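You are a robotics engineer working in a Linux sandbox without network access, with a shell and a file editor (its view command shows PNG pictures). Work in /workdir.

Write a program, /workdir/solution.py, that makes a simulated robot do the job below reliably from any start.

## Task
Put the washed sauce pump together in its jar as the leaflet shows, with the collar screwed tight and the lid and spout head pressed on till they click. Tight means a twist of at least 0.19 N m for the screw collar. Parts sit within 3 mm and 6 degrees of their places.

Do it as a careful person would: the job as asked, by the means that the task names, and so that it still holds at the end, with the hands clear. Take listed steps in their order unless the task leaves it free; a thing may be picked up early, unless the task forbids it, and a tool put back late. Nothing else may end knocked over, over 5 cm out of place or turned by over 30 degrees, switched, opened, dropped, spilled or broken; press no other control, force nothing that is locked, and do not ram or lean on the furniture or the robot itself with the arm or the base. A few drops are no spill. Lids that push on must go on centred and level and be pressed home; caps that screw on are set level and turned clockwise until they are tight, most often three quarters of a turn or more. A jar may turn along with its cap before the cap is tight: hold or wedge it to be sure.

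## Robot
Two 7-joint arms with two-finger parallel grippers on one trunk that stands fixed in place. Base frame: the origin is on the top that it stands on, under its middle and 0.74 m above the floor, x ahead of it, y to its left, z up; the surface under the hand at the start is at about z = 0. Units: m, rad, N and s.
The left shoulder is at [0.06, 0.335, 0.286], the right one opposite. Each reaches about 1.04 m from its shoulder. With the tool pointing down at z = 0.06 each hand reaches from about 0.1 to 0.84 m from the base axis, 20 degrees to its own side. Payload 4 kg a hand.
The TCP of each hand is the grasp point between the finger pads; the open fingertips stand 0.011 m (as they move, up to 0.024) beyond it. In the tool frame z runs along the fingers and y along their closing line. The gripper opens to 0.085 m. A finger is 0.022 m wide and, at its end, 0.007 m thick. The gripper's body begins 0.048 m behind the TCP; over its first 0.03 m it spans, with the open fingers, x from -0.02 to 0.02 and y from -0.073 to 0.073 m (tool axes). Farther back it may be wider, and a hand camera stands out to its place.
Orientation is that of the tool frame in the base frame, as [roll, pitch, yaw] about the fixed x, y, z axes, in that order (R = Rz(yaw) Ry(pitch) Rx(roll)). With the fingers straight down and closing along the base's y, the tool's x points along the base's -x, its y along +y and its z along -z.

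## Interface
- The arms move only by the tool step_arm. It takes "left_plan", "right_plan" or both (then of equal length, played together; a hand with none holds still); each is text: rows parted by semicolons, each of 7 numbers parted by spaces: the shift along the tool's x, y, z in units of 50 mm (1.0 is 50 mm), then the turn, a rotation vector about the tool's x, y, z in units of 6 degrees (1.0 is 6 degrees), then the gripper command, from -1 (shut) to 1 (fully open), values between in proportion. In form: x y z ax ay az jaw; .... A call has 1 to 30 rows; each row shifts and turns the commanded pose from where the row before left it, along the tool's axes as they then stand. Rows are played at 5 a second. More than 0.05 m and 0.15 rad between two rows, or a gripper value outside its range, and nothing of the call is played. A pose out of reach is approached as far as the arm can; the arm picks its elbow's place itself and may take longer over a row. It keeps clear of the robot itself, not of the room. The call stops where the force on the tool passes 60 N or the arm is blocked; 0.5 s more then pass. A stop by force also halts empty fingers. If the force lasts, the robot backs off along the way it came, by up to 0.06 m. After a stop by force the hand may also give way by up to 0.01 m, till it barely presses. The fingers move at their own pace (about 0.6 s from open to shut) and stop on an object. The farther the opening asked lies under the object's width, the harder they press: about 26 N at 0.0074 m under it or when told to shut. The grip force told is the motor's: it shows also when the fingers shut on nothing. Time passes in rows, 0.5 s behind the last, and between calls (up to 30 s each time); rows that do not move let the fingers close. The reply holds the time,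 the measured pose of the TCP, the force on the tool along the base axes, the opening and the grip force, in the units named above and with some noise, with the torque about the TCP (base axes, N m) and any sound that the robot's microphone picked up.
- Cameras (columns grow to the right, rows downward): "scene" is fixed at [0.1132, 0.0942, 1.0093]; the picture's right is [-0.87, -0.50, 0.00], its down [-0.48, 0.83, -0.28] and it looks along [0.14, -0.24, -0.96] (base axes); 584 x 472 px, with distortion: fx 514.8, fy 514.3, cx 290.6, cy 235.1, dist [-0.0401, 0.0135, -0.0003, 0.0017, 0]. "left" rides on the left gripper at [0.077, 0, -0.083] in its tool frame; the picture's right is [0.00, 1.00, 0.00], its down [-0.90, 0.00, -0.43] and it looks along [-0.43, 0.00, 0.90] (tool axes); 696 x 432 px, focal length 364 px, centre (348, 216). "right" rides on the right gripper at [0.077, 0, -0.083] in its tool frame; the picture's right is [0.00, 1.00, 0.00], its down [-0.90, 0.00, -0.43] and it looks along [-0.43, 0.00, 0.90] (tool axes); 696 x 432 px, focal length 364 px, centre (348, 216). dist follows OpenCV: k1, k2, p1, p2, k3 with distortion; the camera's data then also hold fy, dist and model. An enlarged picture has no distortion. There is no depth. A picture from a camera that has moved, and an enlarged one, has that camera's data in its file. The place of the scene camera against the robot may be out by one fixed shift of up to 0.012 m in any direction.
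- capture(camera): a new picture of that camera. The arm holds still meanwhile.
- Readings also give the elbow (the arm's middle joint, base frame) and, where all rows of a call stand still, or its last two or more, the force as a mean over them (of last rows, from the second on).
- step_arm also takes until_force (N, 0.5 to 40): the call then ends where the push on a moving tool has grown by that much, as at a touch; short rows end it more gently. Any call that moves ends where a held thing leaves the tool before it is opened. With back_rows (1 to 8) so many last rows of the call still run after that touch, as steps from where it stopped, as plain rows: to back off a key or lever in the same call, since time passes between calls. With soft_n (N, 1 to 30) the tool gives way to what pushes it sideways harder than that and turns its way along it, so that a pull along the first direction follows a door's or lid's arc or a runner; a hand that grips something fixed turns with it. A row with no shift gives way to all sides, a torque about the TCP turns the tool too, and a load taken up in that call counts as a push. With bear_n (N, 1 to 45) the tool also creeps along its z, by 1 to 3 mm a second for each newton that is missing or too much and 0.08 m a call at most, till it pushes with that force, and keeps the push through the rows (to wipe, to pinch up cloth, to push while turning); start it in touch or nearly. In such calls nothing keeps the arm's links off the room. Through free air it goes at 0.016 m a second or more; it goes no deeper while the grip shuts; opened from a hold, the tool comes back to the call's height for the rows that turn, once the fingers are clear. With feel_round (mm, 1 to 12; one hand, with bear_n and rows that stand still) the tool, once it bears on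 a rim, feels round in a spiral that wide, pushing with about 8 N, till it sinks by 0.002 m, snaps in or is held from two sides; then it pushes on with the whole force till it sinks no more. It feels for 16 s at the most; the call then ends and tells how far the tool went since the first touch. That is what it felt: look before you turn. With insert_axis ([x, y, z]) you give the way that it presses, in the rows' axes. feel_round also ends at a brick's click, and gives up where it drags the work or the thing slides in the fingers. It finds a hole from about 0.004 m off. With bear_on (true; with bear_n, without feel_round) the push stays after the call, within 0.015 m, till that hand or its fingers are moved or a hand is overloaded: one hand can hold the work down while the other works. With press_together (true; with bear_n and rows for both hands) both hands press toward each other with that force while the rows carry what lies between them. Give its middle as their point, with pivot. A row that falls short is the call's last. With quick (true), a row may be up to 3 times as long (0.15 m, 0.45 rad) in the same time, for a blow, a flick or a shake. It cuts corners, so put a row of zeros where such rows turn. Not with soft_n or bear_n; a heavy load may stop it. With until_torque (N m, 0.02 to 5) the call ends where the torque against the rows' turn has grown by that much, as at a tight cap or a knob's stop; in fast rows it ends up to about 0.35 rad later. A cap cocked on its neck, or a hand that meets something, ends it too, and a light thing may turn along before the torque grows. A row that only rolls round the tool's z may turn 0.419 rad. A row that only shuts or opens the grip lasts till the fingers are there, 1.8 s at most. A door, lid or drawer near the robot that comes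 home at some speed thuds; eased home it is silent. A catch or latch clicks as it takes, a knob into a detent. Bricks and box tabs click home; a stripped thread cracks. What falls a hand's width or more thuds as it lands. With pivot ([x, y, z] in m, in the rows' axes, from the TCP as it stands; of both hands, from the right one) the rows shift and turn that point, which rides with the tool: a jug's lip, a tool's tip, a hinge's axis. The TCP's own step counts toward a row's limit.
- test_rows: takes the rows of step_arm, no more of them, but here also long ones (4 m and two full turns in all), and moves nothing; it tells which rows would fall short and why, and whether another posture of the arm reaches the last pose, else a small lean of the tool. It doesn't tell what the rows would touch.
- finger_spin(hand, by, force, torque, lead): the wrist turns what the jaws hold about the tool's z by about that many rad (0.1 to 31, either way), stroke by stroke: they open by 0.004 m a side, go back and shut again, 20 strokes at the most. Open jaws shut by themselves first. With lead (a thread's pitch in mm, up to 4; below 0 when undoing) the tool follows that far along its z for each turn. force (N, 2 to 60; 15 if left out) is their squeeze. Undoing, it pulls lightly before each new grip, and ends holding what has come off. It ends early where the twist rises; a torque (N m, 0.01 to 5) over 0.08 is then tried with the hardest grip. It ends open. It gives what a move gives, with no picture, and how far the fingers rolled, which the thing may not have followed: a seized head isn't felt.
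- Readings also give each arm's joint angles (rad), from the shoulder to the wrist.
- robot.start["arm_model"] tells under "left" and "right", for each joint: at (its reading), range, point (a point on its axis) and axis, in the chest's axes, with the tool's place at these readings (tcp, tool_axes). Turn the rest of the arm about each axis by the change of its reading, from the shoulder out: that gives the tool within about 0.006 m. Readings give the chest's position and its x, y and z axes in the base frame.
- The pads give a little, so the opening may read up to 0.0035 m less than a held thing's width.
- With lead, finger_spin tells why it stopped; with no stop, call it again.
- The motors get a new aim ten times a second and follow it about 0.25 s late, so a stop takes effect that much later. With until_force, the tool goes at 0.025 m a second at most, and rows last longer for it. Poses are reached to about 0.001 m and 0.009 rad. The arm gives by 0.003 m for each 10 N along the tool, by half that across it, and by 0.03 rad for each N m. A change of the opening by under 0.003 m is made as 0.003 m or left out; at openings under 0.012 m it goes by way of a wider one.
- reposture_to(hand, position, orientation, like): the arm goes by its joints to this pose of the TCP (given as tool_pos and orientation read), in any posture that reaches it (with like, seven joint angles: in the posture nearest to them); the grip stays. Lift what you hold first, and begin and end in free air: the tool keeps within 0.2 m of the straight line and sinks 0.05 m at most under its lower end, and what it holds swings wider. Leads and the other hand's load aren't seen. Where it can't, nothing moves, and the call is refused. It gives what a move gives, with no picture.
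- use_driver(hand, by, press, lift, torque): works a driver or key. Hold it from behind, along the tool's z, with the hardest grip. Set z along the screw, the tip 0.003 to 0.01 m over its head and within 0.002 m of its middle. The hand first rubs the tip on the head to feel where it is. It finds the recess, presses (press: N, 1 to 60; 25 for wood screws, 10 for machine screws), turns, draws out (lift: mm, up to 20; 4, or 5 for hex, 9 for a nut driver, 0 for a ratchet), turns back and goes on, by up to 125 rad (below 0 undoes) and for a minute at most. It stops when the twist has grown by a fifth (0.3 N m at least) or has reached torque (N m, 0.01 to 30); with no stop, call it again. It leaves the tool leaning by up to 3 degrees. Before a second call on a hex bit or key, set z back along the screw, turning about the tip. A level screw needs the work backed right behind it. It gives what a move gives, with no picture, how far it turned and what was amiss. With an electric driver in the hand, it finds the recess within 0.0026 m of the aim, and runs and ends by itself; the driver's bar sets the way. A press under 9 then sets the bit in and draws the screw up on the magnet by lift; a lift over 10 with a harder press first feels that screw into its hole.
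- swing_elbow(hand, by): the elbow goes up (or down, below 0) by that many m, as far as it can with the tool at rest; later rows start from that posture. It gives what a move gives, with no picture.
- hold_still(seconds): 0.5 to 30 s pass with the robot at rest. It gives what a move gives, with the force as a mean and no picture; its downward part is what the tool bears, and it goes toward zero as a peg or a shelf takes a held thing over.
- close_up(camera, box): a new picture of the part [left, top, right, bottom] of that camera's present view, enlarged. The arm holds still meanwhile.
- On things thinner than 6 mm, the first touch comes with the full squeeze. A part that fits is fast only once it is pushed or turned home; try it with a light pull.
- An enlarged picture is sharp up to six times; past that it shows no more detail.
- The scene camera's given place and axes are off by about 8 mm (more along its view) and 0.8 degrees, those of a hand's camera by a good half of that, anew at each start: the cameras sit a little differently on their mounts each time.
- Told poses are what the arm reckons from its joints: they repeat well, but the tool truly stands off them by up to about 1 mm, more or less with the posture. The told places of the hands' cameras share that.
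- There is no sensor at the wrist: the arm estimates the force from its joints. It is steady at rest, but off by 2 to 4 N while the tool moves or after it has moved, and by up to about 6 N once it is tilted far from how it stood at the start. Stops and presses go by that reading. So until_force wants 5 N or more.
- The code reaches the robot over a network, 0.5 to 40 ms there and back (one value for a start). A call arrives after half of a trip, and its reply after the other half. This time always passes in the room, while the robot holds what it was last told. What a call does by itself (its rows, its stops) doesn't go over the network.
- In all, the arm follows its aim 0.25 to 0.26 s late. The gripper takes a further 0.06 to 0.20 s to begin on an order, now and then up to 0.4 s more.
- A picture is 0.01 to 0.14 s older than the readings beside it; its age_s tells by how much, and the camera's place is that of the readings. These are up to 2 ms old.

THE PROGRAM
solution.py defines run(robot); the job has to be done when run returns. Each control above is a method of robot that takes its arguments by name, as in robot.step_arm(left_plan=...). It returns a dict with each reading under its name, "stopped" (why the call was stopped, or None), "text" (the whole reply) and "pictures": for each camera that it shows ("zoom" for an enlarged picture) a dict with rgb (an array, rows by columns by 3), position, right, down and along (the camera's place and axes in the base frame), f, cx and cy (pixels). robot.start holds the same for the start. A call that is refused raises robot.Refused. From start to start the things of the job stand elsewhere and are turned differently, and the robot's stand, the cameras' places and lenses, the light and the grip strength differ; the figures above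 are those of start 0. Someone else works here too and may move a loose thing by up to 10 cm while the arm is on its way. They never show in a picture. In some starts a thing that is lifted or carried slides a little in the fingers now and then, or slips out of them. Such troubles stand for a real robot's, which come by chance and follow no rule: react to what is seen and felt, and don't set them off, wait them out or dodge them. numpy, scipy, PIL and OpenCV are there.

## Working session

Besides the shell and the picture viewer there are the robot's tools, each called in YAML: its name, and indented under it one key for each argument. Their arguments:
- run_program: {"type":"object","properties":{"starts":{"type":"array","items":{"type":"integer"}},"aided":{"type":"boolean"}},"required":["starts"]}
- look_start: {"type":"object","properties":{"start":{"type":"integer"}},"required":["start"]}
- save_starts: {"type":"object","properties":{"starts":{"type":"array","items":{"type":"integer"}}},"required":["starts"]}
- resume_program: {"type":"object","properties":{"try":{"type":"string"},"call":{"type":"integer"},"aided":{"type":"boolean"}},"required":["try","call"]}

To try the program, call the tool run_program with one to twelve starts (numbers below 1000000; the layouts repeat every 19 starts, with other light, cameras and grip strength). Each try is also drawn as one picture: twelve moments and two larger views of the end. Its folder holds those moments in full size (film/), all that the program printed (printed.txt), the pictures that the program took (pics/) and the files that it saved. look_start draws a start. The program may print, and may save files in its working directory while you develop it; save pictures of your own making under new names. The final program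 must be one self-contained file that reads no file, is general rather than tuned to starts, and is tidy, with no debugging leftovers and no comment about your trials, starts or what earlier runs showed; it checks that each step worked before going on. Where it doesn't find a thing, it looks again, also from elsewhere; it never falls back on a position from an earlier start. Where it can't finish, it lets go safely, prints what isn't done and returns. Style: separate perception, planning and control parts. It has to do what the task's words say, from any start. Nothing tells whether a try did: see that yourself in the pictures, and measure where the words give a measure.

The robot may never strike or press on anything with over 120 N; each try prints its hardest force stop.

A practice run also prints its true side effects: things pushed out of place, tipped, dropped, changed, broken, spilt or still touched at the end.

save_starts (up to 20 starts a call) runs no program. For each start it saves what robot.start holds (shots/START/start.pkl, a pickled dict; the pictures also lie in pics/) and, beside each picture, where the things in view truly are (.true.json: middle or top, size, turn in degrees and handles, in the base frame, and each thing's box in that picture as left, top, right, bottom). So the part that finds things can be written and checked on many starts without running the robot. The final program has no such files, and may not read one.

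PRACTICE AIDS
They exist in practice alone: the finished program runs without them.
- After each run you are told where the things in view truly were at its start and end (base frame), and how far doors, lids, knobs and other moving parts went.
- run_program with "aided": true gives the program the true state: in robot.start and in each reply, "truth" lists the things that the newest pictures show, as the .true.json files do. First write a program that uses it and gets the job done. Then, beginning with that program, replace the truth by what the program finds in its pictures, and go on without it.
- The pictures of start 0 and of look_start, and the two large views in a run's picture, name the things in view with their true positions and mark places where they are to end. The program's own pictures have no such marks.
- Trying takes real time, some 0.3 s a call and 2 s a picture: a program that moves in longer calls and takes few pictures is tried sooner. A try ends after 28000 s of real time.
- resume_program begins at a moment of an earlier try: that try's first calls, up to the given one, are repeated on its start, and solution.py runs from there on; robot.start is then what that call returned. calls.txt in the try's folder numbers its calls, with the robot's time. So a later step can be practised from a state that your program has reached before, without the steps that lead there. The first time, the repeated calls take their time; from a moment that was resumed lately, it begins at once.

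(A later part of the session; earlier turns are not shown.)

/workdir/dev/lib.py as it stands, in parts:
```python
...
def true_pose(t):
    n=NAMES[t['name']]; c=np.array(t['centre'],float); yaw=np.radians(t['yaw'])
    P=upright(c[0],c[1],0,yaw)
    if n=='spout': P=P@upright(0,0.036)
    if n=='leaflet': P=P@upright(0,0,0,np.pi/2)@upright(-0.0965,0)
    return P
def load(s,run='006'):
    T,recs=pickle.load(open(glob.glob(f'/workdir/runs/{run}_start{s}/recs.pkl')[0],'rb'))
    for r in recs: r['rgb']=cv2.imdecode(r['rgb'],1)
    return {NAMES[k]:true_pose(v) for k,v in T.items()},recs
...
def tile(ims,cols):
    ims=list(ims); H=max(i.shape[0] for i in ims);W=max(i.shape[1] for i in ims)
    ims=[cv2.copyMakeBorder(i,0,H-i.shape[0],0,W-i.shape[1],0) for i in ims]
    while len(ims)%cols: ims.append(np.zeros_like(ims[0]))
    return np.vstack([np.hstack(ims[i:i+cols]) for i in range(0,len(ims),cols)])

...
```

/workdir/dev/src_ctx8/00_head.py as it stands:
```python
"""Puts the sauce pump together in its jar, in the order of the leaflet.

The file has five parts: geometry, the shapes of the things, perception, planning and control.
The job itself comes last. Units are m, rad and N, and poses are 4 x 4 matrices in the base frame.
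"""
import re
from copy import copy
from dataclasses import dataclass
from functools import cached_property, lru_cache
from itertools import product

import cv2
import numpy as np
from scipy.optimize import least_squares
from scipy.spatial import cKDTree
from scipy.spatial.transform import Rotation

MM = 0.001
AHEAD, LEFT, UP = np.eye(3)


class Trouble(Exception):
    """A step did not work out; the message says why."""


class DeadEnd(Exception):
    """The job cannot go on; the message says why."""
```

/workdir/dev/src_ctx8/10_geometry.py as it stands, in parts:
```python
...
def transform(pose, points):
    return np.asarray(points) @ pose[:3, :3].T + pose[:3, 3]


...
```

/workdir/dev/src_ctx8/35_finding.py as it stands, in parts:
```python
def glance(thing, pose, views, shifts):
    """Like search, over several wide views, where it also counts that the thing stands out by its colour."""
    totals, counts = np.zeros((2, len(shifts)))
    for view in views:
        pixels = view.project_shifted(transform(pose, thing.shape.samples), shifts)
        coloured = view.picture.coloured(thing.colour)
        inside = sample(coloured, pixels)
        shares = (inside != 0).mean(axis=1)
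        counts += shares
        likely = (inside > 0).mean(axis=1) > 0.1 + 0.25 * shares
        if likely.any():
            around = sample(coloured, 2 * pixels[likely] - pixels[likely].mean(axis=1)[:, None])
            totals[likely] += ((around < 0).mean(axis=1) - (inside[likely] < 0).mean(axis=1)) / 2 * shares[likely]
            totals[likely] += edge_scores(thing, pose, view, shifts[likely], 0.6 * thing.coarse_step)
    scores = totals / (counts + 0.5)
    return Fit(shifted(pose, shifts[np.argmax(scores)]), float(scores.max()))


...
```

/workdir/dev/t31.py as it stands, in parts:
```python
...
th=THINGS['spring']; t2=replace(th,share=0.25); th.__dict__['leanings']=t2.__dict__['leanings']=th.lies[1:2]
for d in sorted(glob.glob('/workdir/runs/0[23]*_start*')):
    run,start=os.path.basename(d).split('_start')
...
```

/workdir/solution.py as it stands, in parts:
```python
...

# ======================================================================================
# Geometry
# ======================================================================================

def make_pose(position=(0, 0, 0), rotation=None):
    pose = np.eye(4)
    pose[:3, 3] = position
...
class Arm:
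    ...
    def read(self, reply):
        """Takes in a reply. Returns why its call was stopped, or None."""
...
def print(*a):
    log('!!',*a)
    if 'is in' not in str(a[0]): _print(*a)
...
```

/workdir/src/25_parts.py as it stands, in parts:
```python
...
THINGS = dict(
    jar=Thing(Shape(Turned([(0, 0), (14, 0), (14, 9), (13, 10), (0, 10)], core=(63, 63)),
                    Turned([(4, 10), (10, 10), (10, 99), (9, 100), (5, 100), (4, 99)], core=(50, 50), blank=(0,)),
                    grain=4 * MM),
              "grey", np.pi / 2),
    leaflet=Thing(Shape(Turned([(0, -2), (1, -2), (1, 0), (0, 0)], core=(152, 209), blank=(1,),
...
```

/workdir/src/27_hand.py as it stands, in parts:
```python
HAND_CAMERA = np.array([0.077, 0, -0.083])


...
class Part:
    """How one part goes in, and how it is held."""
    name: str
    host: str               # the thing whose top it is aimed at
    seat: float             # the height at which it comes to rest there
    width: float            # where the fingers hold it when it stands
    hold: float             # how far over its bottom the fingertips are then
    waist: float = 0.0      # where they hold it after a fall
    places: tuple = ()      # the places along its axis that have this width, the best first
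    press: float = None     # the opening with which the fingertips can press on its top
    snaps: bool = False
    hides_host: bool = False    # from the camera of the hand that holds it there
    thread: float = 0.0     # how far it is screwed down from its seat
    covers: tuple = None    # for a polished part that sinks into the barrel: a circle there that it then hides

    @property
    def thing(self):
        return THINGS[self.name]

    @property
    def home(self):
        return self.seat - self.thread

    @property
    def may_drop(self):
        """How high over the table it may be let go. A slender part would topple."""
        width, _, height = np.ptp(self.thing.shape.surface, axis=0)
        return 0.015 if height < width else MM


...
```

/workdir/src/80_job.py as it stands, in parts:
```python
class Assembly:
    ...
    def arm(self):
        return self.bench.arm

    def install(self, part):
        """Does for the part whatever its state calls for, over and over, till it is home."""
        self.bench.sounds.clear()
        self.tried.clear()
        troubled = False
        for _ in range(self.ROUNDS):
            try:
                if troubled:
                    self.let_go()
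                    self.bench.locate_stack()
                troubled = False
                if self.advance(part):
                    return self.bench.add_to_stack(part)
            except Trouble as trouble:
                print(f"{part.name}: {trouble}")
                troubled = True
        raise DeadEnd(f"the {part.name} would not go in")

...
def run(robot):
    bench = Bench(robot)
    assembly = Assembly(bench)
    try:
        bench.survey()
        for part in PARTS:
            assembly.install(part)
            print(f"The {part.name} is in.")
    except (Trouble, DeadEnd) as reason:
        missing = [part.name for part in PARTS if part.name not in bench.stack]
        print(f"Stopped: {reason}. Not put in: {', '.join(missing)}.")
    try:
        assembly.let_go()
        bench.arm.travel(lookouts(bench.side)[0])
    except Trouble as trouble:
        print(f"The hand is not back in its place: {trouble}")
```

```bash
cd /workdir && grep -n -B14 -A25 -m1 'moved jar' runs/031_start55/log.txt | cut -c1-170; grep -n 'calibrate' runs/031_start55/log.txt | cut -c1-200
```

```text
13-  14 repo l t38.4 p 382.3 32.9 319.9 F -0.4 0.2 -0.5 Tz 0.110 w 85.2 g 0    
14-  15 step l t39.1 p 382.4 32.9 319.1 F -1.1 -0.3 -0.2 Tz 0.010 w 85.2 g 0    
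15-  16 hold l t40.2 p 382.4 33.0 318.9 F -1.0 -0.3 -0.3 Tz 0.020 w 85.2 g 0    
16-  18 step l t40.9 p 382.5 32.9 319.9 F -1.4 -0.2 -0.2 Tz 0.000 w 85.2 g 0    
17-  19 repo l t45.3 p 462.0 151.9 320.1 F 1.0 -0.7 -0.8 Tz 0.130 w 85.2 g 0    
18-  20 step l t46.0 p 462.4 152.2 318.9 F -0.2 -0.7 0.0 Tz 0.090 w 85.2 g 0    
19-  21 hold l t47.0 p 462.4 152.2 319.0 F 0.0 -0.7 0.0 Tz 0.090 w 85.2 g 0    
20-  23 step l t47.8 p 462.2 152.3 319.8 F -0.1 -0.3 0.4 Tz 0.010 w 85.2 g 0    
21-  24 repo l t52.7 p 345.9 230.1 320.5 F 0.3 0.2 -1.4 Tz 0.060 w 85.2 g 0    
22-  25 step l t53.4 p 345.5 230.0 318.8 F -0.5 -0.1 -0.6 Tz -0.020 w 85.2 g 0    
23-  26 hold l t54.5 p 345.6 230.0 318.8 F -0.3 0.0 -0.5 Tz -0.030 w 85.2 g 0    
24-  28 step l t55.2 p 345.6 230.1 320.0 F -0.6 0.1 -0.7 Tz -0.010 w 85.2 g 0    
25-  29 repo l t56.6 p 363.8 130.6 320.2 F 0.1 -0.5 -0.1 Tz 0.000 w 85.2 g 0    
26-  30 step l t57.9 p 364.2 131.2 199.8 F 0.3 -1.2 -0.7 Tz 0.110 w 85.2 g 0    
27:      ** moved jar [0.363, 0.127, 0.05] -156.0 0 -> [0.366, 0.13, 0.05] -156.0 0
28-  31 step l t59.8 p 364.7 131.6 168.8 F -0.8 -0.1 -1.1 Tz 0.040 w 85.2 g 0 {'until_force': 10}   
29-      ** moved jar [0.366, 0.13, 0.05] -156.0 0 -> [0.405, 0.161, 0.05] -158.0 0
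30-  32 hold l t60.9 p 364.6 131.7 169.3 F -0.8 0.2 -0.9 Tz 0.050 w 85.2 g 0    
31-  34 step l t62.6 p 363.8 131.6 321.1 F 0.4 0.2 -1.6 Tz 0.100 w 85.2 g 0    
32-  35 repo l t67.8 p 364.6 131.6 320.3 F 0.4 0.4 -1.0 Tz 0.170 w 85.2 g 0    
33-  36 step l t69.1 p 364.5 131.7 200.0 F -0.5 1.1 0.1 Tz 0.050 w 85.2 g 0    
34-  37 step l t71.0 p 364.6 131.5 168.9 F 0.2 0.8 0.1 Tz 0.050 w 85.2 g 0 {'until_force': 10}   
35-  38 hold l t72.0 p 364.6 131.4 169.3 F 0.0 0.8 0.2 Tz 0.050 w 85.2 g 0    
36-  40 step l t73.8 p 363.9 131.3 320.7 F -0.1 0.7 -1.7 Tz 0.070 w 85.2 g 0    
37-  41 repo l t79.1 p 364.4 131.2 319.9 F -1.1 1.7 -0.2 Tz -0.020 w 85.2 g 0    
38-  42 step l t80.4 p 364.6 131.6 200.4 F 0.9 -0.4 0.0 Tz 0.080 w 85.2 g 0    
39-  43 step l t82.3 p 364.6 131.8 168.9 F -0.1 -0.3 1.5 Tz 0.240 w 85.2 g 0 {'until_force': 10}   
40-  44 hold l t83.3 p 364.5 131.8 169.4 F 0.1 -0.5 1.4 Tz 0.250 w 85.2 g 0    
41-  46 step l t85.2 p 364.3 131.5 320.5 F 0.7 0.2 0.2 Tz 0.060 w 85.2 g 0    
42-  47 repo l t90.4 p 364.4 131.3 319.7 F -0.7 0.0 -0.4 Tz 0.080 w 85.2 g 0    
43-  48 step l t91.7 p 364.7 131.5 200.0 F 1.8 -0.3 0.4 Tz 0.160 w 85.2 g 0    
44-  49 step l t93.7 p 364.5 131.4 169.1 F -0.8 0.1 0.2 Tz 0.180 w 85.2 g 0 {'until_force': 10}   
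45-  50 hold l t94.7 p 364.6 131.3 169.1 F -0.9 0.3 0.3 Tz 0.110 w 85.2 g 0    
46-   F calibrate n 8 sup 0.28 shift [ 1.9219  0.8474 -3.721 ] rot [-0.4897  4.5547 -0.4196] err -47.9 -20.5 -1.1 tilt 0.1/0 dyaw 1.5 cpu 4.4
47-  52 step l t101.0 p 364.6 131.3 320.6 F 0.8 -0.4 0.1 Tz 0.060 w 85.2 g 0    
48-  53 repo l t102.6 p 364.8 131.3 320.2 F 0.3 0.3 -2.0 Tz 0.170 w 85.2 g 0    
49-  54 hold l t103.6 p 364.8 131.4 320.3 F 0.3 0.5 -2.1 Tz 0.170 w 85.2 g 0    
50-   F fit_resting jar pic 55 sup 0.32 d 13.8 14.4 -0.2 err -26.8 -15.3 -1.3 tilt 0.1/0 dyaw -0.5 cpu 0.3
51-   F scan jar views 1 0.57 err 2.7 -3.5 -1.7 tilt 0.2/0 dyaw -0.0 ; 0.21 err 8.0 13.0 -1.0 tilt 0.0/0 dyaw -16.8 cpu 2.0
52-  57 repo l t107.1 p 408.4 157.1 320.1 F 0.1 -0.5 -1.3 Tz -0.060 w 85.2 g 0    
46:   F calibrate n 8 sup 0.28 shift [ 1.9219  0.8474 -3.721 ] rot [-0.4897  4.5547 -0.4196] err -47.9 -20.5 -1.1 tilt 0.1/0 dyaw 1.5 cpu 4.4
90:   F calibrate n 8 sup 0.77 shift [ 1.9811  0.7316 -4.1475] rot [-0.2367  4.3608 -2.2606] err 0.4 -0.1 -1.1 tilt 0.0/0 dyaw 0.4 cpu 4.3
120:   F calibrate n 6 sup 0.77 shift [ 1.6189 -4.1498  0.4281] rot [ 1.8355 -3.7206  9.4227] err 0.1 -0.2 -1.0 tilt 0.1/0 dyaw 0.4 cpu 3.3
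```

```bash
cd /workdir && rm -rf dev/src_ctx9a && cp -r src dev/src_ctx9a && python3 - <<'E'
def sub(p,a,b):
    s=open(p).read(); assert s.count(a)==1,(p,a,s.count(a)); open(p,'w').write(s.replace(a,b))
sub('src/27_hand.py','''HAND_CAMERA = np.array([0.077, 0, -0.083])
''','''# ======================================================================================
# The hand, and how it holds each part and puts it in
# ======================================================================================

HAND_CAMERA = np.array([0.077, 0, -0.083])
''')
sub('src/27_hand.py','''    host: str               # the thing whose top it is aimed at
    seat: float             # the height at which it comes to rest there
    width: float            # where the fingers hold it when it stands
    hold: float             # how far over its bottom the fingertips are then
    waist: float = 0.0      # where they hold it after a fall
    places: tuple = ()      # the places along its axis that have this width, the best first
    press: float = None     # the opening with which the fingertips can press on its top
    snaps: bool = False
    hides_host: bool = False    # from the camera of the hand that holds it there
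    thread: float = 0.0     # how far it is screwed down from its seat
    covers: tuple = None    # for a polished part that sinks into the barrel: a circle there that it then hides
''','''    host: str                   # the thing whose top it is aimed at
    seat: float                 # the height at which it comes to rest there
    width: float                # its width where the fingers hold it when it stands
    hold: float                 # how far over its bottom the fingertips are then
    waist: float = 0.0          # its width where they hold it after a fall
    places: tuple = ()          # the places along its axis that have this width, the best first
    press: float = None         # the opening with which the fingertips can press on its top
    snaps: bool = False         # whether it goes home with a click
    hides_host: bool = False    # whether it hides its host from the camera of the hand that holds it
    thread: float = 0.0         # how far it is screwed down from its seat
    covers: tuple = None        # for a polished part that sinks into the barrel: a circle there that it then hides
''')
sub('src/00_head.py','''The file has five parts: geometry, the shapes of the things, perception, planning and control.
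The job itself comes last. Units are m, rad and N, and poses are 4 x 4 matrices in the base frame.
''','''First come geometry and the models of the things and the hand, then perception, planning and control.
The job itself comes last. Units are m, rad and N, and poses are 4 x 4 matrices in the base frame.
''')
sub('src/35_finding.py','''def glance(thing, pose, views, shifts):''','''# ======================================================================================
# Perception: finding the things
# ======================================================================================

def glance(thing, pose, views, shifts):''')
sub('src/80_job.py','''            except Trouble as trouble:
                print(f"{part.name}: {trouble}")''','''            except (Trouble, self.arm.robot.Refused) as trouble:
                print(f"{part.name}: {trouble}")''')
sub('src/80_job.py','''    except (Trouble, DeadEnd) as reason:''','''    except (Trouble, DeadEnd, robot.Refused) as reason:''')
sub('src/80_job.py','''    except Trouble as trouble:
        print(f"The hand is not back''','''    except (Trouble, robot.Refused) as trouble:
        print(f"The hand is not back''')
E
python3 dev/build.py; awk 'length>120{print FILENAME": "FNR}' src/*.py; grep -n "truth\|pickle\|open(" solution.py; cat dev/spy.py | head -52; ls shots/3 shots/3/pics
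```

```text
1963 lines
import pickle, time as _time
np.set_printoptions(precision=4, suppress=True, linewidth=200)
NAMES={'sauce jar':'jar','pump barrel':'barrel','valve ball':'ball','pump spring':'spring','pump plunger':'plunger','guide bush':'bush','portion ring':'ring','jar lid':'lid','screw collar':'collar','spout head':'spout','ball rest':'rest','leaflet':'leaflet'}
LOG=open('log.txt','w')
def log(*a): LOG.write(' '.join(map(str,a))+'\n'); LOG.flush()
class Spy:
    """Logs every call."""
    def __init__(s,robot):
        s._r=robot; s.start=robot.start; s.Refused=robot.Refused; s.T={}; s.n=0; s.npic=0; s.watch=[]; s.note(robot.start); s.t=0; s.h=None; s.side='left'
    def note(s,r):
        t=r.get('truth')
        if t is None: return
        if isinstance(t,dict): t=t.get('things',t)
        for x in t:
            n=NAMES[x['name']]; o=s.T.get(n); s.T[n]=x
            if o and n not in s.watch and (np.linalg.norm(np.subtract(o['centre'],x['centre']))>0.0015 or abs(o['tilt']-x['tilt'])>1 or (n in('jar','lid','spout','collar') and abs(o['yaw']-x['yaw'])>1)):
                log('      ** moved',n,o['centre'],o['yaw'],o['tilt'],'->',x['centre'],x['yaw'],x['tilt'])
    def inhand(s,r):
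        n=s.watch[0]; t=r.get('truth'); side=getattr(s,'side','left')
        if t is None: return
        if isinstance(t,dict): t=t.get('things',t)
        t=[x for x in t if NAMES[x['name']]==n]
        if not t: return
        t=t[0]; o=s.T.get(n)
        if r[side+'_grasp_force']>5 and r[side+'_opening']>0.004:
            R=Rotation.from_euler('xyz',r[side+'_orientation']).as_matrix(); h=R.T@(np.array(t['centre'])-r[side+'_tool_pos'])*1e3
            if getattr(s,'h',None) is not None and (np.linalg.norm(h-s.h[0])>1.9 or (abs(t['tilt']-s.h[1])>1 and n!='ball')): log('      ** slid',n,np.round(h-s.h[0],1),'tilt',s.h[1],t['tilt'],'Fz',r[side+'_force'][2],'z',r[side+'_tool_pos'][2]); s.h=None
            if getattr(s,'h',None) is None: s.h=(h,t['tilt'])
        else:
            s.h=None
            if o and np.linalg.norm(np.subtract(o['centre'],t['centre'])[:2])>0.0025: log('      ** shifted',n,o['centre'],o['yaw'],'->',t['centre'],t['yaw'],t['tilt'],'tool',r[side+'_tool_pos'])
    def __getattr__(s,name):
        def call(**kw):
            s.n+=1
            r=getattr(s._r,name)(**kw)
            if s.watch and name in('step_arm','reposture_to'): s.inhand(r)
            side=kw.get('hand') or ('left' if 'left_plan' in kw else 'right' if 'right_plan' in kw else None)
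            if side: s.side=side
            side=getattr(s,'side','left')
            if name not in('capture','close_up','test_rows'):
                extra=[l for l in r['text'].split('\n') if not l.startswith(('left_','right_','chest','time','left joints','right joints','stopped in','head pan'))]
                opts={k:v for k,v in kw.items() if k not in('left_plan','right_plan','hand','position','orientation','like','seconds')}
                f=lambda v,k=1,d=1:' '.join(f'{x*k:.{d}f}' for x in v)
                tr=' '.join(f"{n}:{f(s.T[n]['centre'],1e3,0)} y{s.T[n]['yaw']:.0f} t{s.T[n]['tilt']}" for n in s.watch if n in s.T)
                s.note(r)
                tr=' '.join(f"{n}:{f(s.T[n]['centre'],1e3,0)} y{s.T[n]['yaw']:.0f} t{s.T[n]['tilt']}" for n in s.watch if n in s.T)
                log(f"  {s.n} {name[:4]} {side[0]} t{r['time']:.1f} p {f(r[side+'_tool_pos'],1e3)} F {f(r[side+'_force'])} Tz {r[side+'_ft_torque'][2]:.3f} w {r[side+'_opening']*1e3:.1f} g {r[side+'_grasp_force']:.0f}"+(f" ELBOW y {r[side+'_elbow'][1]:.2f} j {f(r[side+'_joint angles'],1,2)}" if abs(r[side+'_elbow'][1])>0.5 or abs(r[side+'_joint angles'][4])>1.8 or abs(r[side+'_joint angles'][6])>2.8 else ''),opts or '',tr,'STOP '+('touch' if 'changed by as much' in r['stopped'] else r['stopped'][:110]) if r['stopped'] else '',' | '.join(extra))
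            else: s.note(r); s.npic=s.n
            return r
        return call
shots/3:
pics
start.pkl

shots/3/pics:
000_left.json
000_left.png
000_left.true.json
000_right.json
000_right.png
000_right.true.json
000_scene.json
000_scene.png
000_scene.true.json
```

run_program:
  starts: [101,102,103,104,105,106,107,108]

```text
start 101: the program ran to its end; ended at 1252 s after 618 calls; force stops 0; side effects: none; picture: runs/032_start101/film.png
truly, at the start (base frame, m): sauce jar middle [0.221, 0.073, 0.05], turned -6.0 degrees; pump barrel middle [0.396, -0.321, 0.061], turned -28.0 degrees; valve ball middle [0.399, -0.071, 0.009], turned 8.0 degrees; pump spring middle [0.465, -0.177, 0.029], turned -58.0 degrees; pump plunger middle [0.352, -0.064, 0.048], turned -80.0 degrees; guide bush middle [0.345, -0.135, 0.009], turned -79.0 degrees; portion ring middle [0.482, -0.051, 0.008], turned 156.0 degrees; jar lid middle [0.3, 0.242, 0.017], turned 177.0 degrees; screw collar middle [0.473, 0.224, 0.018], turned -179.0 degrees; spout head middle [0.391, 0.099, 0.016], turned -38.0 degrees; ball rest middle [0.259, -0.085, 0.01], turned -90.0 degrees; leaflet middle [0.638, 0.055, 0.133], turned -90.0 degrees
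truly, at the end (base frame, m): sauce jar middle [0.221, 0.073, 0.05], turned -6.0 degrees; portion ring middle [0.221, 0.072, 0.158], turned 125.0 degrees; jar lid middle [0.221, 0.073, 0.109], turned 174.0 degrees; screw collar middle [0.221, 0.073, 0.132], turned 158.0 degrees; spout head middle [0.217, 0.037, 0.196], turned -6.0 degrees
lid: stopped in row 7 (left hand): the held thing left the tool; the commanded pose is now the measured one
lid: stopped in row 7 (left hand): the held thing left the tool; the commanded pose is now the measured one
The lid is in.
The barrel is in.
The ball is in.
The spring is in.
The plunger is in.
The bush is in.
The collar is in.
The ring is in.
The spout is in.

start 102: the program ran to its end; ended at 1317 s after 659 calls; force stops 0; side effects: none; picture: runs/032_start102/film.png
truly, at the start (base frame, m): sauce jar middle [0.299, -0.049, 0.05], turned -101.0 degrees; pump barrel middle [0.434, -0.182, 0.061], turned 80.0 degrees; valve ball middle [0.229, -0.302, 0.009], turned -110.0 degrees; pump spring middle [0.152, 0.062, 0.029], turned -114.0 degrees; pump plunger middle [0.157, -0.131, 0.048], turned -173.0 degrees; guide bush middle [0.326, -0.334, 0.009], turned -25.0 degrees; portion ring middle [0.407, -0.298, 0.008], turned 130.0 degrees; jar lid middle [0.24, 0.162, 0.017], turned 176.0 degrees; screw collar middle [0.449, -0.029, 0.018], turned -127.0 degrees; spout head middle [0.397, 0.23, 0.016], turned 119.0 degrees; leaflet middle [0.628, 0.006, 0.133], turned -91.0 degrees; ball rest middle [0.259, -0.185, 0.01], turned -90.0 degrees
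truly, at the end (base frame, m): sauce jar middle [0.299, -0.049, 0.05], turned -101.0 degrees; portion ring middle [0.3, -0.049, 0.158], turned 161.0 degrees; jar lid middle [0.299, -0.049, 0.109], turned 169.0 degrees; screw collar middle [0.299, -0.049, 0.132], turned -124.0 degrees; spout head middle [0.265, -0.042, 0.196], turned -101.0 degrees
The lid is in.
barrel: stopped in row 4 (right hand): the held thing left the tool; the commanded pose is now the measured one
The barrel is in.
The ball is in.
The spring is in.
The plunger is in.
bush: stopped in row 10 (right hand): the held thing left the tool; the commanded pose is now the measured one
The bush is in.
The collar is in.
The ring is in.
The spout is in.

start 103: the program ran to its end; ended at 1140 s after 562 calls; force stops 0; side effects: none; picture: runs/032_start103/film.png
truly, at the start (base frame, m): sauce jar middle [0.282, -0.001, 0.05], turned 83.0 degrees; pump barrel middle [0.436, -0.042, 0.061], turned -120.0 degrees; valve ball middle [0.289, -0.427, 0.009], turned 63.0 degrees; pump spring middle [0.295, -0.272, 0.029], turned 148.0 degrees; pump plunger middle [0.422, -0.211, 0.048], turned -95.0 degrees; guide bush middle [0.348, -0.326, 0.009], turned -176.0 degrees; portion ring middle [0.264, -0.406, 0.008], turned 144.0 degrees; jar lid middle [0.226, 0.219, 0.017], turned -126.0 degrees; screw collar middle [0.195, 0.371, 0.018], turned 125.0 degrees; spout head middle [0.433, 0.358, 0.016], turned 68.0 degrees; leaflet middle [0.682, -0.039, 0.133], turned -89.0 degrees; ball rest middle [0.309, -0.135, 0.01], turned -90.0 degrees
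truly, at the end (base frame, m): sauce jar middle [0.282, -0.001, 0.05], turned 83.0 degrees; portion ring middle [0.282, -0.002, 0.158], turned -125.0 degrees; jar lid middle [0.282, -0.001, 0.109], turned -97.0 degrees; screw collar middle [0.282, -0.001, 0.132], turned 127.0 degrees; spout head middle [0.318, -0.006, 0.196], turned 83.0 degrees
The lid is in.
The barrel is in.
The ball is in.
The spring is in.
The plunger is in.
The bush is in.
collar: it is no longer where it was seen
The collar is in.
The ring is in.
The spout is in.

start 104: the program ran to its end; ended at 1067 s after 534 calls; force stops 0; side effects: none; picture: runs/032_start104/film.png
truly, at the start (base frame, m): sauce jar middle [0.385, 0.001, 0.05], turned 169.0 degrees; pump barrel middle [0.353, -0.241, 0.061], turned 26.0 degrees; valve ball middle [0.331, -0.374, 0.009], turned 11.0 degrees; pump spring middle [0.211, 0.016, 0.029], turned 122.0 degrees; pump plunger middle [0.092, -0.217, 0.048], turned -110.0 degrees; guide bush middle [0.251, -0.333, 0.009], turned -127.0 degrees; portion ring middle [0.142, 0.007, 0.008], turned -94.0 degrees; jar lid middle [0.189, 0.147, 0.017], turned 14.0 degrees; screw collar middle [0.387, 0.265, 0.018], turned 0.0 degrees; spout head middle [0.485, 0.375, 0.016], turned -119.0 degrees; leaflet middle [0.622, 0.04, 0.133], turned -88.0 degrees; ball rest middle [0.259, -0.135, 0.01], turned -90.0 degrees
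truly, at the end (base frame, m): sauce jar middle [0.385, 0.0, 0.05], turned 169.0 degrees; portion ring middle [0.386, 0.0, 0.158], turned -65.0 degrees; jar lid middle [0.385, 0.0, 0.109], turned -11.0 degrees; screw collar middle [0.385, 0.0, 0.132], turned -26.0 degrees; spout head middle [0.392, 0.036, 0.195], turned 170.0 degrees
The lid is in.
The barrel is in.
The ball is in.
The spring is in.
The plunger is in.
The bush is in.
The collar is in.
The ring is in.
The spout is in.

start 105: the program ran to its end; ended at 1090 s after 538 calls; force stops 0; side effects: none; picture: runs/032_start105/film.png
truly, at the start (base frame, m): sauce jar middle [0.243, -0.022, 0.05], turned 73.0 degrees; pump barrel middle [0.169, -0.374, 0.061], turned 64.0 degrees; valve ball middle [0.376, -0.434, 0.009], turned -53.0 degrees; pump spring middle [0.444, -0.336, 0.029], turned -146.0 degrees; pump plunger middle [0.383, -0.151, 0.048], turned 95.0 degrees; guide bush middle [0.274, -0.261, 0.009], turned 124.0 degrees; portion ring middle [0.319, -0.182, 0.008], turned -81.0 degrees; jar lid middle [0.127, 0.172, 0.017], turned 110.0 degrees; spout head middle [0.392, 0.115, 0.016], turned 83.0 degrees; leaflet middle [0.592, -0.021, 0.133], turned -84.0 degrees; ball rest middle [0.259, -0.185, 0.01], turned -90.0 degrees
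truly, at the end (base frame, m): sauce jar middle [0.243, -0.022, 0.05], turned 73.0 degrees; portion ring middle [0.243, -0.023, 0.158], turned -49.0 degrees; jar lid middle [0.243, -0.022, 0.109], turned 73.0 degrees; screw collar middle [0.243, -0.022, 0.132], turned 144.0 degrees; spout head middle [0.277, -0.033, 0.196], turned 72.0 degrees
The lid is in.
The barrel is in.
The ball is in.
The spring is in.
The plunger is in.
The bush is in.
The collar is in.
The ring is in.
The spout is in.

start 106: the program ran to its end; ended at 1092 s after 541 calls; force stops 0; side effects: none; picture: runs/032_start106/film.png
truly, at the start (base frame, m): sauce jar middle [0.205, 0.094, 0.05], turned 9.0 degrees; pump barrel middle [0.326, -0.196, 0.061], turned -163.0 degrees; valve ball middle [0.425, -0.14, 0.009], turned -142.0 degrees; pump spring middle [0.095, -0.201, 0.029], turned -164.0 degrees; pump plunger middle [0.4, -0.204, 0.048], turned -77.0 degrees; guide bush middle [0.396, -0.052, 0.009], turned -80.0 degrees; portion ring middle [0.467, 0.027, 0.008], turned 123.0 degrees; jar lid middle [0.243, 0.316, 0.017], turned 160.0 degrees; screw collar middle [0.437, 0.205, 0.018], turned 78.0 degrees; spout head middle [0.38, 0.081, 0.016], turned -33.0 degrees; leaflet middle [0.638, 0.055, 0.133], turned -90.0 degrees; ball rest middle [0.259, -0.085, 0.01], turned -90.0 degrees
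truly, at the end (base frame, m): sauce jar middle [0.205, 0.094, 0.05], turned 9.0 degrees; portion ring middle [0.205, 0.093, 0.158], turned 92.0 degrees; jar lid middle [0.205, 0.094, 0.109], turned 99.0 degrees; screw collar middle [0.205, 0.094, 0.132], turned 47.0 degrees; spout head middle [0.212, 0.059, 0.196], turned 11.0 degrees
The lid is in.
The barrel is in.
The ball is in.
The spring is in.
The plunger is in.
The bush is in.
The collar is in.
The ring is in.
The spout is in.

start 107: the program ran to its end; ended at 1200 s after 572 calls; force stops 0; side effects: none; picture: runs/032_start107/film.png
truly, at the start (base frame, m): sauce jar middle [0.457, 0.086, 0.05], turned -3.0 degrees; pump barrel middle [0.385, -0.377, 0.061], turned 55.0 degrees; valve ball middle [0.448, -0.327, 0.009], turned 109.0 degrees; pump spring middle [0.319, 0.141, 0.029], turned -136.0 degrees; pump plunger middle [0.293, -0.173, 0.048], turned 34.0 degrees; guide bush middle [0.383, -0.134, 0.009], turned -9.0 degrees; portion ring middle [0.474, -0.116, 0.008], turned -107.0 degrees; jar lid middle [0.232, 0.274, 0.017], turned -3.0 degrees; screw collar middle [0.307, 0.388, 0.018], turned -167.0 degrees; spout head middle [0.397, 0.241, 0.016], turned -141.0 degrees; leaflet middle [0.665, 0.047, 0.133], turned -88.0 degrees; ball rest middle [0.309, -0.085, 0.01], turned -90.0 degrees
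truly, at the end (base frame, m): sauce jar middle [0.457, 0.086, 0.05], turned -3.0 degrees; pump plunger middle [0.457, 0.086, 0.146], turned 34.0 degrees; portion ring middle [0.458, 0.085, 0.158], turned -77.0 degrees; jar lid middle [0.457, 0.086, 0.109], turned -3.0 degrees; screw collar middle [0.457, 0.086, 0.132], turned 169.0 degrees; spout head middle [0.455, 0.05, 0.196], turned -3.0 degrees
lid: it is no longer where it was seen
The lid is in.
The barrel is in.
The ball is in.
The spring is in.
The plunger is in.
The bush is in.
The collar is in.
The ring is in.
The spout is in.

start 108: the program ran to its end; ended at 1135 s after 559 calls; force stops 0; side effects: none; picture: runs/032_start108/film.png
truly, at the start (base frame, m): sauce jar middle [0.421, 0.108, 0.05], turned -24.0 degrees; pump barrel middle [0.545, -0.114, 0.061], turned 156.0 degrees; valve ball middle [0.511, 0.245, 0.009], turned 27.0 degrees; pump spring middle [0.232, 0.082, 0.029], turned 15.0 degrees; pump plunger middle [0.53, -0.181, 0.048], turned -174.0 degrees; portion ring middle [0.395, -0.182, 0.008], turned -153.0 degrees; jar lid middle [0.345, 0.299, 0.017], turned -87.0 degrees; screw collar middle [0.211, 0.404, 0.018], turned -10.0 degrees; spout head middle [0.398, 0.436, 0.016], turned -132.0 degrees; leaflet middle [0.65, 0.202, 0.133], turned -86.0 degrees; ball rest middle [0.309, -0.035, 0.01], turned -90.0 degrees
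truly, at the end (base frame, m): sauce jar middle [0.421, 0.108, 0.05], turned -24.0 degrees; portion ring middle [0.421, 0.108, 0.158], turned -123.0 degrees; jar lid middle [0.421, 0.108, 0.109], turned -114.0 degrees; screw collar middle [0.421, 0.108, 0.132], turned -99.0 degrees; spout head middle [0.407, 0.075, 0.196], turned -24.0 degrees
The lid is in.
The barrel is in.
The ball is in.
The spring is in.
The plunger is in.
The bush is in.
collar: it is no longer where it was seen
The collar is in.
The ring is in.
The spout is in.
```

View /workdir/runs/032_start101/film.png

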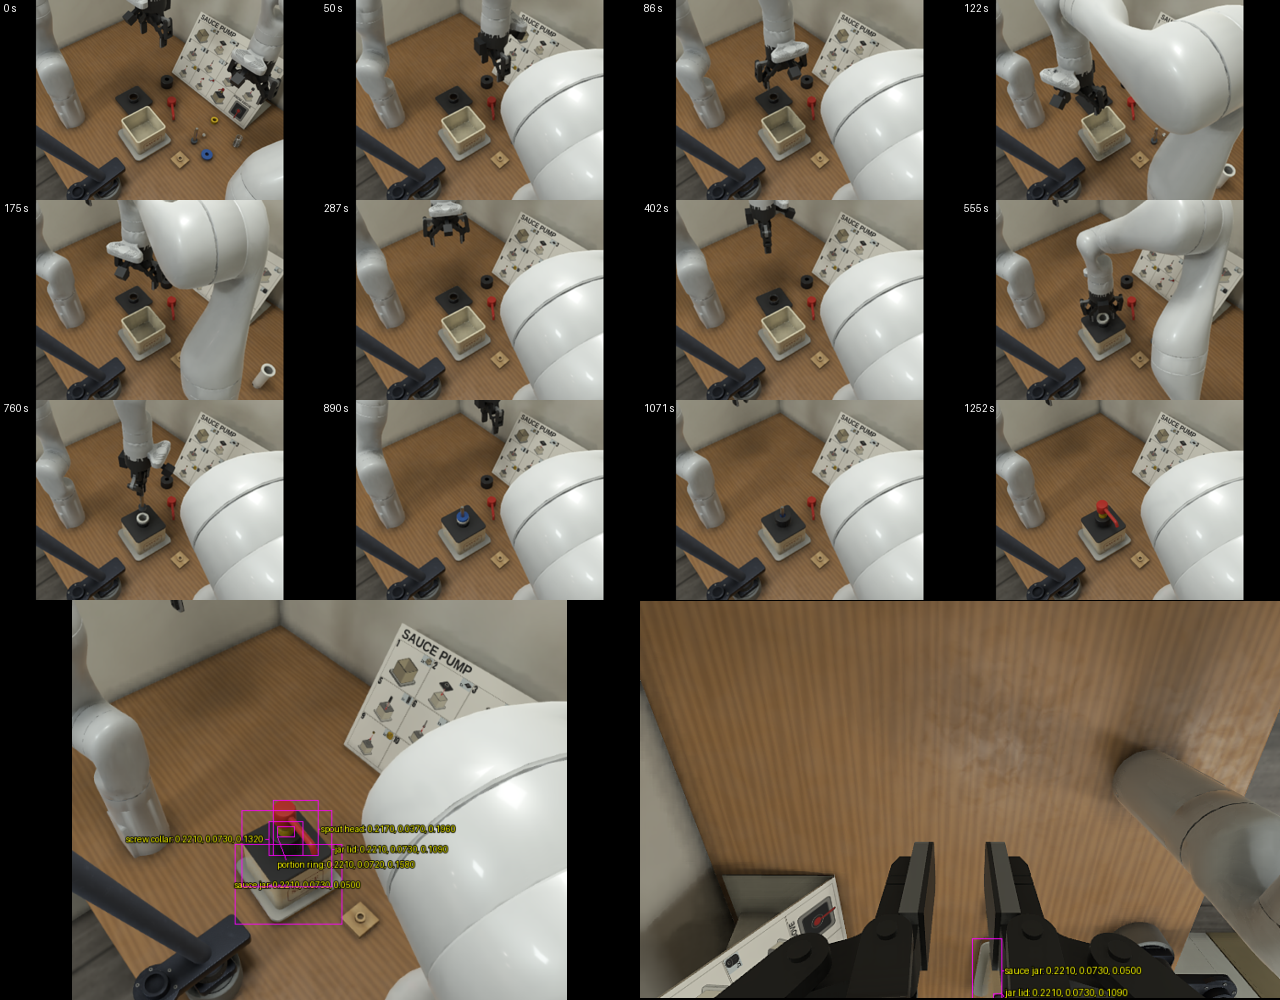

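```bash
cd /workdir; ls v | head -80; ls runs/032_start101 runs/032_start101/film; tail -5 runs/032_start101/printed.txt; ls runs | head -20
```

```text
a.png
a.txt
b.png
b.txt
m.png
o0.txt
o1.txt
ov.png
ov2.png
scenes0.png
scenes12.png
scenes18.png
scenes6.png
t14.pkl
walls.png
runs/032_start101:
calls.txt
film
film.png
pics
printed.txt
solution.py

runs/032_start101/film:
00_0s.png
01_50s.png
02_86s.png
03_122s.png
04_175s.png
05_287s.png
06_402s.png
07_555s.png
08_760s.png
09_890s.png
10_1071s.png
11_1252s.png
The plunger is in.
The bush is in.
The collar is in.
The ring is in.
The spout is in.
002_start3
003_start3
004_start3
005_start12
006_start12
006_start19
006_start20
006_start21
006_start22
006_start23
006_start24
006_start25
006_start26
006_start27
006_start28
006_start29
007_start12
007_start3
008_start12
008_start3
```

```bash
cd /workdir && ls runs/002_start3/pics | head -40; ls runs/ | grep -v _start; ls runs | sed 's/_start.*//' | uniq -c | head -12; ls runs/006_start19/pics | head -30
```

```text
000_left.json
000_left.png
000_right.json
000_right.png
000_scene.json
000_scene.png
004_right.json
004_right.png
005_zoom.json
005_zoom.png
006_zoom.json
006_zoom.png
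007_zoom.json
007_zoom.png
008_zoom.json
008_zoom.png
009_zoom.json
009_zoom.png
010_zoom.json
010_zoom.png
      1 002
      1 003
      1 004
      1 005
     12 006
      2 007
      2 008
     12 009
      1 010
      1 011
      1 012
      1 013
000_left.json
000_left.png
000_right.json
000_right.png
000_scene.json
000_scene.png
005_scene.json
005_scene.png
008_left.json
008_left.png
012_left.json
012_left.png
015_left.json
015_left.png
019_left.json
019_left.png
023_left.json
023_left.png
026_left.json
026_left.png
030_zoom.json
030_zoom.png
034_zoom.json
034_zoom.png
038_zoom.json
038_zoom.png
041_zoom.json
041_zoom.png
045_zoom.json
045_zoom.png
```

```bash
cd /workdir && python3 - <<'E'
from PIL import Image
ims=[Image.open(f'runs/002_start3/pics/{n:03d}_zoom.png').convert('RGB') for n in range(5,11)]
w,h=ims[0].size
o=Image.new('RGB',(2*w,3*h))
for i,m in enumerate(ims): o.paste(m,((i%2)*w,(i//2)*h))
o.save('v/a.png'); print(o.size)
E
```

```text
(1392, 1296)
```

View /workdir/v/a.png

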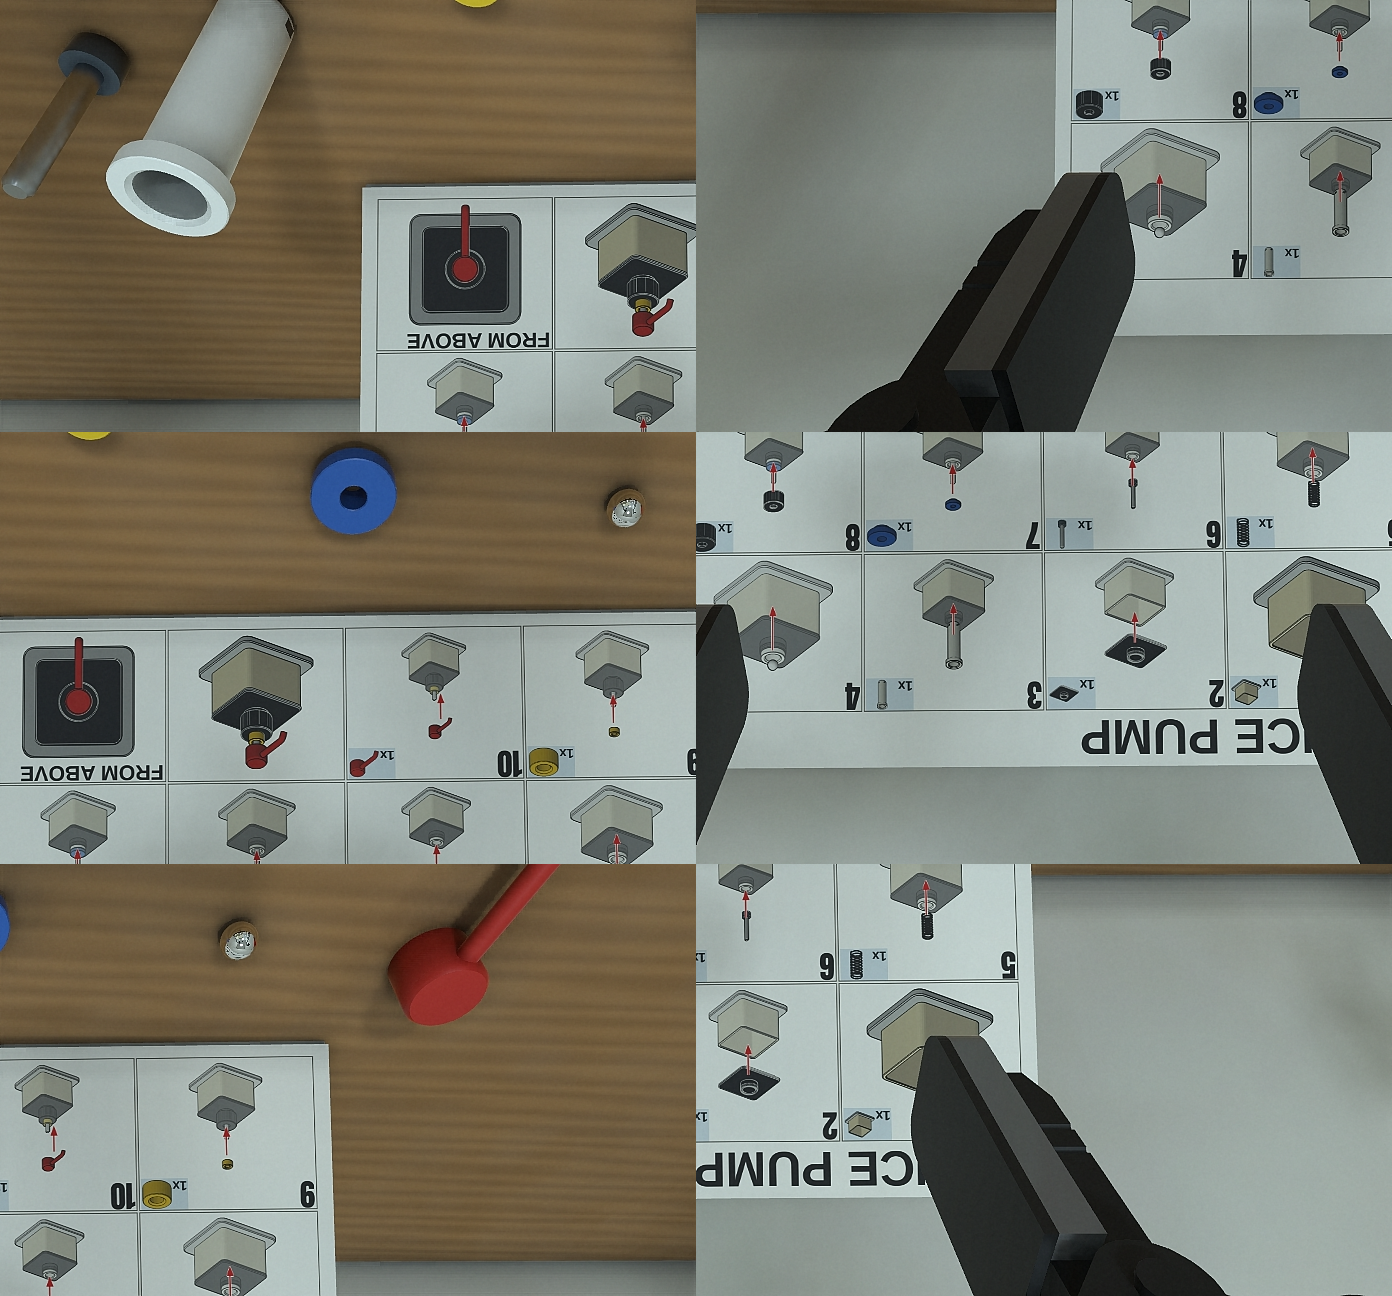

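```bash
cd /workdir && cat shots/3/pics/000_scene.true.json | python3 -c "
import json,sys
d=json.load(sys.stdin); t=d['things'] if isinstance(d,dict) and 'things' in d else d
print([x for x in t if x['name']=='leaflet'])"; sed -n 1,60p dev/lib.py; cat runs/032_start101/pics/$(ls runs/032_start101/pics | grep right.json | sed -n 3p)
```

```text
[{'name': 'leaflet', 'centre': [0.609, -0.105, 0.133], 'size': [0.42, 0.193, 0.265], 'yaw': -89.0, 'tilt': 0, 'foot_top_z': [0.0, 0.265], 'box': [226, 34, 417, 154]}]
import glob,pickle,sys,time,json,os
_src=''.join(open(f).read() for f in sorted(glob.glob('/workdir/src/*.py')))
exec(compile(_src,'all','exec'))
np.set_printoptions(precision=4, suppress=True, linewidth=200)
NAMES={'sauce jar':'jar','pump barrel':'barrel','valve ball':'ball','pump spring':'spring','pump plunger':'plunger','guide bush':'bush','portion ring':'ring','jar lid':'lid','screw collar':'collar','spout head':'spout','ball rest':'rest','leaflet':'leaflet'}
def true_pose(t):
    n=NAMES[t['name']]; c=np.array(t['centre'],float); yaw=np.radians(t['yaw'])
    P=upright(c[0],c[1],0,yaw)
    if n=='spout': P=P@upright(0,0.036)
    if n=='leaflet': P=P@upright(0,0,0,np.pi/2)@upright(-0.0965,0)
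    return P
def load(s,run='006'):
    T,recs=pickle.load(open(glob.glob(f'/workdir/runs/{run}_start{s}/recs.pkl')[0],'rb'))
    for r in recs: r['rgb']=cv2.imdecode(r['rgb'],1)
    return {NAMES[k]:true_pose(v) for k,v in T.items()},recs
def loadpic(f):
    p=json.load(open(f[:-4]+'.json')); p['rgb']=cv2.imread(f)[...,::-1].copy(); return p
def draw(view,items,scale=1,gain=1.0,spacing=1.2e-3):
    im=np.clip(view.picture.rgb[...,::-1]*gain,0,255).astype(np.uint8).copy()
    if scale!=1: im=cv2.resize(im,None,fx=scale,fy=scale,interpolation=cv2.INTER_CUBIC)
    for shape,pose in items:
        m=match_edges(shape,pose,view,0.4e-3,spacing)
        if not len(m.points): continue
        px=(view.project(transform(pose,m.points))+0.5)*scale-0.5
        for p,w in zip(px,m.weights):
            cv2.circle(im,tuple(np.rint(p*16).astype(int)),12,(0,255,0) if w>0.4 else (255,0,255),-1,cv2.LINE_AA,4)
    return im
def tile(ims,cols):
    ims=list(ims); H=max(i.shape[0] for i in ims);W=max(i.shape[1] for i in ims)
    ims=[cv2.copyMakeBorder(i,0,H-i.shape[0],0,W-i.shape[1],0) for i in ims]
    while len(ims)%cols: ims.append(np.zeros_like(ims[0]))
    return np.vstack([np.hstack(ims[i:i+cols]) for i in range(0,len(ims),cols)])

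a_=0.4458
MOUNT0=make_pose([0.077,0,-0.083],np.column_stack([[0,1,0],[-np.cos(a_),0,-np.sin(a_)],[-np.sin(a_),0,np.cos(a_)]]))
def records(run,start):
    d=glob.glob(f'/workdir/runs/*{run}_start{start}')[0]
    calls=[int(l.split()[0]) for l in open(d+'/calls.txt') if l.split()[-1] in('capture','close_up')]
    pics=sorted((f for f in glob.glob(d+'/pics/*.png') if not os.path.basename(f).startswith('000')),key=lambda f:int(os.path.basename(f).split('_')[0]))
    m=dict(zip(calls,pics)); recs=pickle.load(open(d+'/fits.pkl','rb'))
    for r in recs: r['file']=m.get(r['pic'])
    if len(calls)!=len(pics):
        J=[(f,json.load(open(f[:-4]+'.json'))) for f in pics]
        for r in recs:
            c=[(np.linalg.norm(j['position']-r['pose'][:3,3])+1e-5*abs(int(os.path.basename(f).split('_')[0])-1.1*r['pic'])+np.linalg.norm(j['right']-r['pose'][:3,0])/10,f) for f,j in J if abs(j['f']-r['f'])<.06 and abs(j['cx']-r['c'][0])<.06 and abs(j['cy']-r['c'][1])<.06]
            r['file']=min(c)[1] if c and min(c)[0]<.02 else None
    return recs
def view_of(r):
    v=View(dict(rgb=cv2.imread(r['file'])[...,::-1],f=r['f'],cx=r['c'][0],cy=r['c'][1]),r['pose'],r['tt'])
    sc=[]
    for n,p in r['screens']:
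        if n=='hand': sc.append((Shape(*hand_boxes(r['opening'])[4:]),p))
        elif n!='fix': sc.append((THINGS[n].bulk or THINGS[n].shape,p))
    return v.behind(sc+FIXTURES)
{"position": [0.3304, -0.5162, 0.4623], "right": [-1.0, -0.0011, 0.0002], "down": [-0.0009, 0.9036, 0.4284], "along": [-0.0006, 0.4284, -0.9036], "f": 363.7, "cx": 348.0, "cy": 216.0, "age_s": 0.028}
```

```bash
cd /workdir/dev && cat > t32.py <<'E'
from lib import *
tiles=[]
W,H=420,305
for s in range(19):
    d=json.load(open(f'/workdir/shots/{s}/pics/000_scene.true.json')); t=d['things'] if isinstance(d,dict) and 'things' in d else d
    L=[x for x in t if x['name']=='leaflet']
    if not L: print(s,'none'); continue
    P=true_pose(L[0])@THINGS['leaflet'].shape.solids[0].frame
    u,v=np.meshgrid(np.linspace(0.21,-0.21,W),np.linspace(0.153,-0.153,H))
    pts=transform(P,np.column_stack([v.ravel(),u.ravel(),0*u.ravel()]))
    best=None
    for f in glob.glob(f'/workdir/shots/{s}/pics/*.png')+[g for r in glob.glob('/workdir/runs/0[23]*_start*') if int(r.split('start')[1])%19==s for g in glob.glob(r+'/pics/*t.png')]:
        j=json.load(open(f[:-4]+'.json'))
        R=np.column_stack([j['right'],j['down'],j['along']]); loc=(pts[::500]-j['position'])@R
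        px=loc[:,:2]/np.maximum(loc[:,2:],1e-3)*j.get('f',500)+[j['cx'],j['cy']]
        sc=((px>0)&(px<[2*j['cx'],2*j['cy']-(0 if 'scene' in f else 110)])).all(1).mean()-0.2*np.linalg.norm(loc,axis=1).mean()-0.3*('scene' in f)
        if best is None or sc>best[0]: best=(sc,f,j,R)
    sc,f,j,R=best; loc=(pts-j['position'])@R
    px=(loc[:,:2]/loc[:,2:]*j.get('f',500)+[j['cx'],j['cy']]).reshape(H,W,2).astype(np.float32)
    im=cv2.remap(cv2.imread(f),px,None,cv2.INTER_CUBIC); cv2.putText(im,str(s),(5,25),0,0.8,(0,0,255),2); tiles.append(im)
cv2.imwrite('/workdir/v/a.png',tile(tiles,4))
E
OMP_NUM_THREADS=1 python3 t32.py
```

```text
(no output)
```

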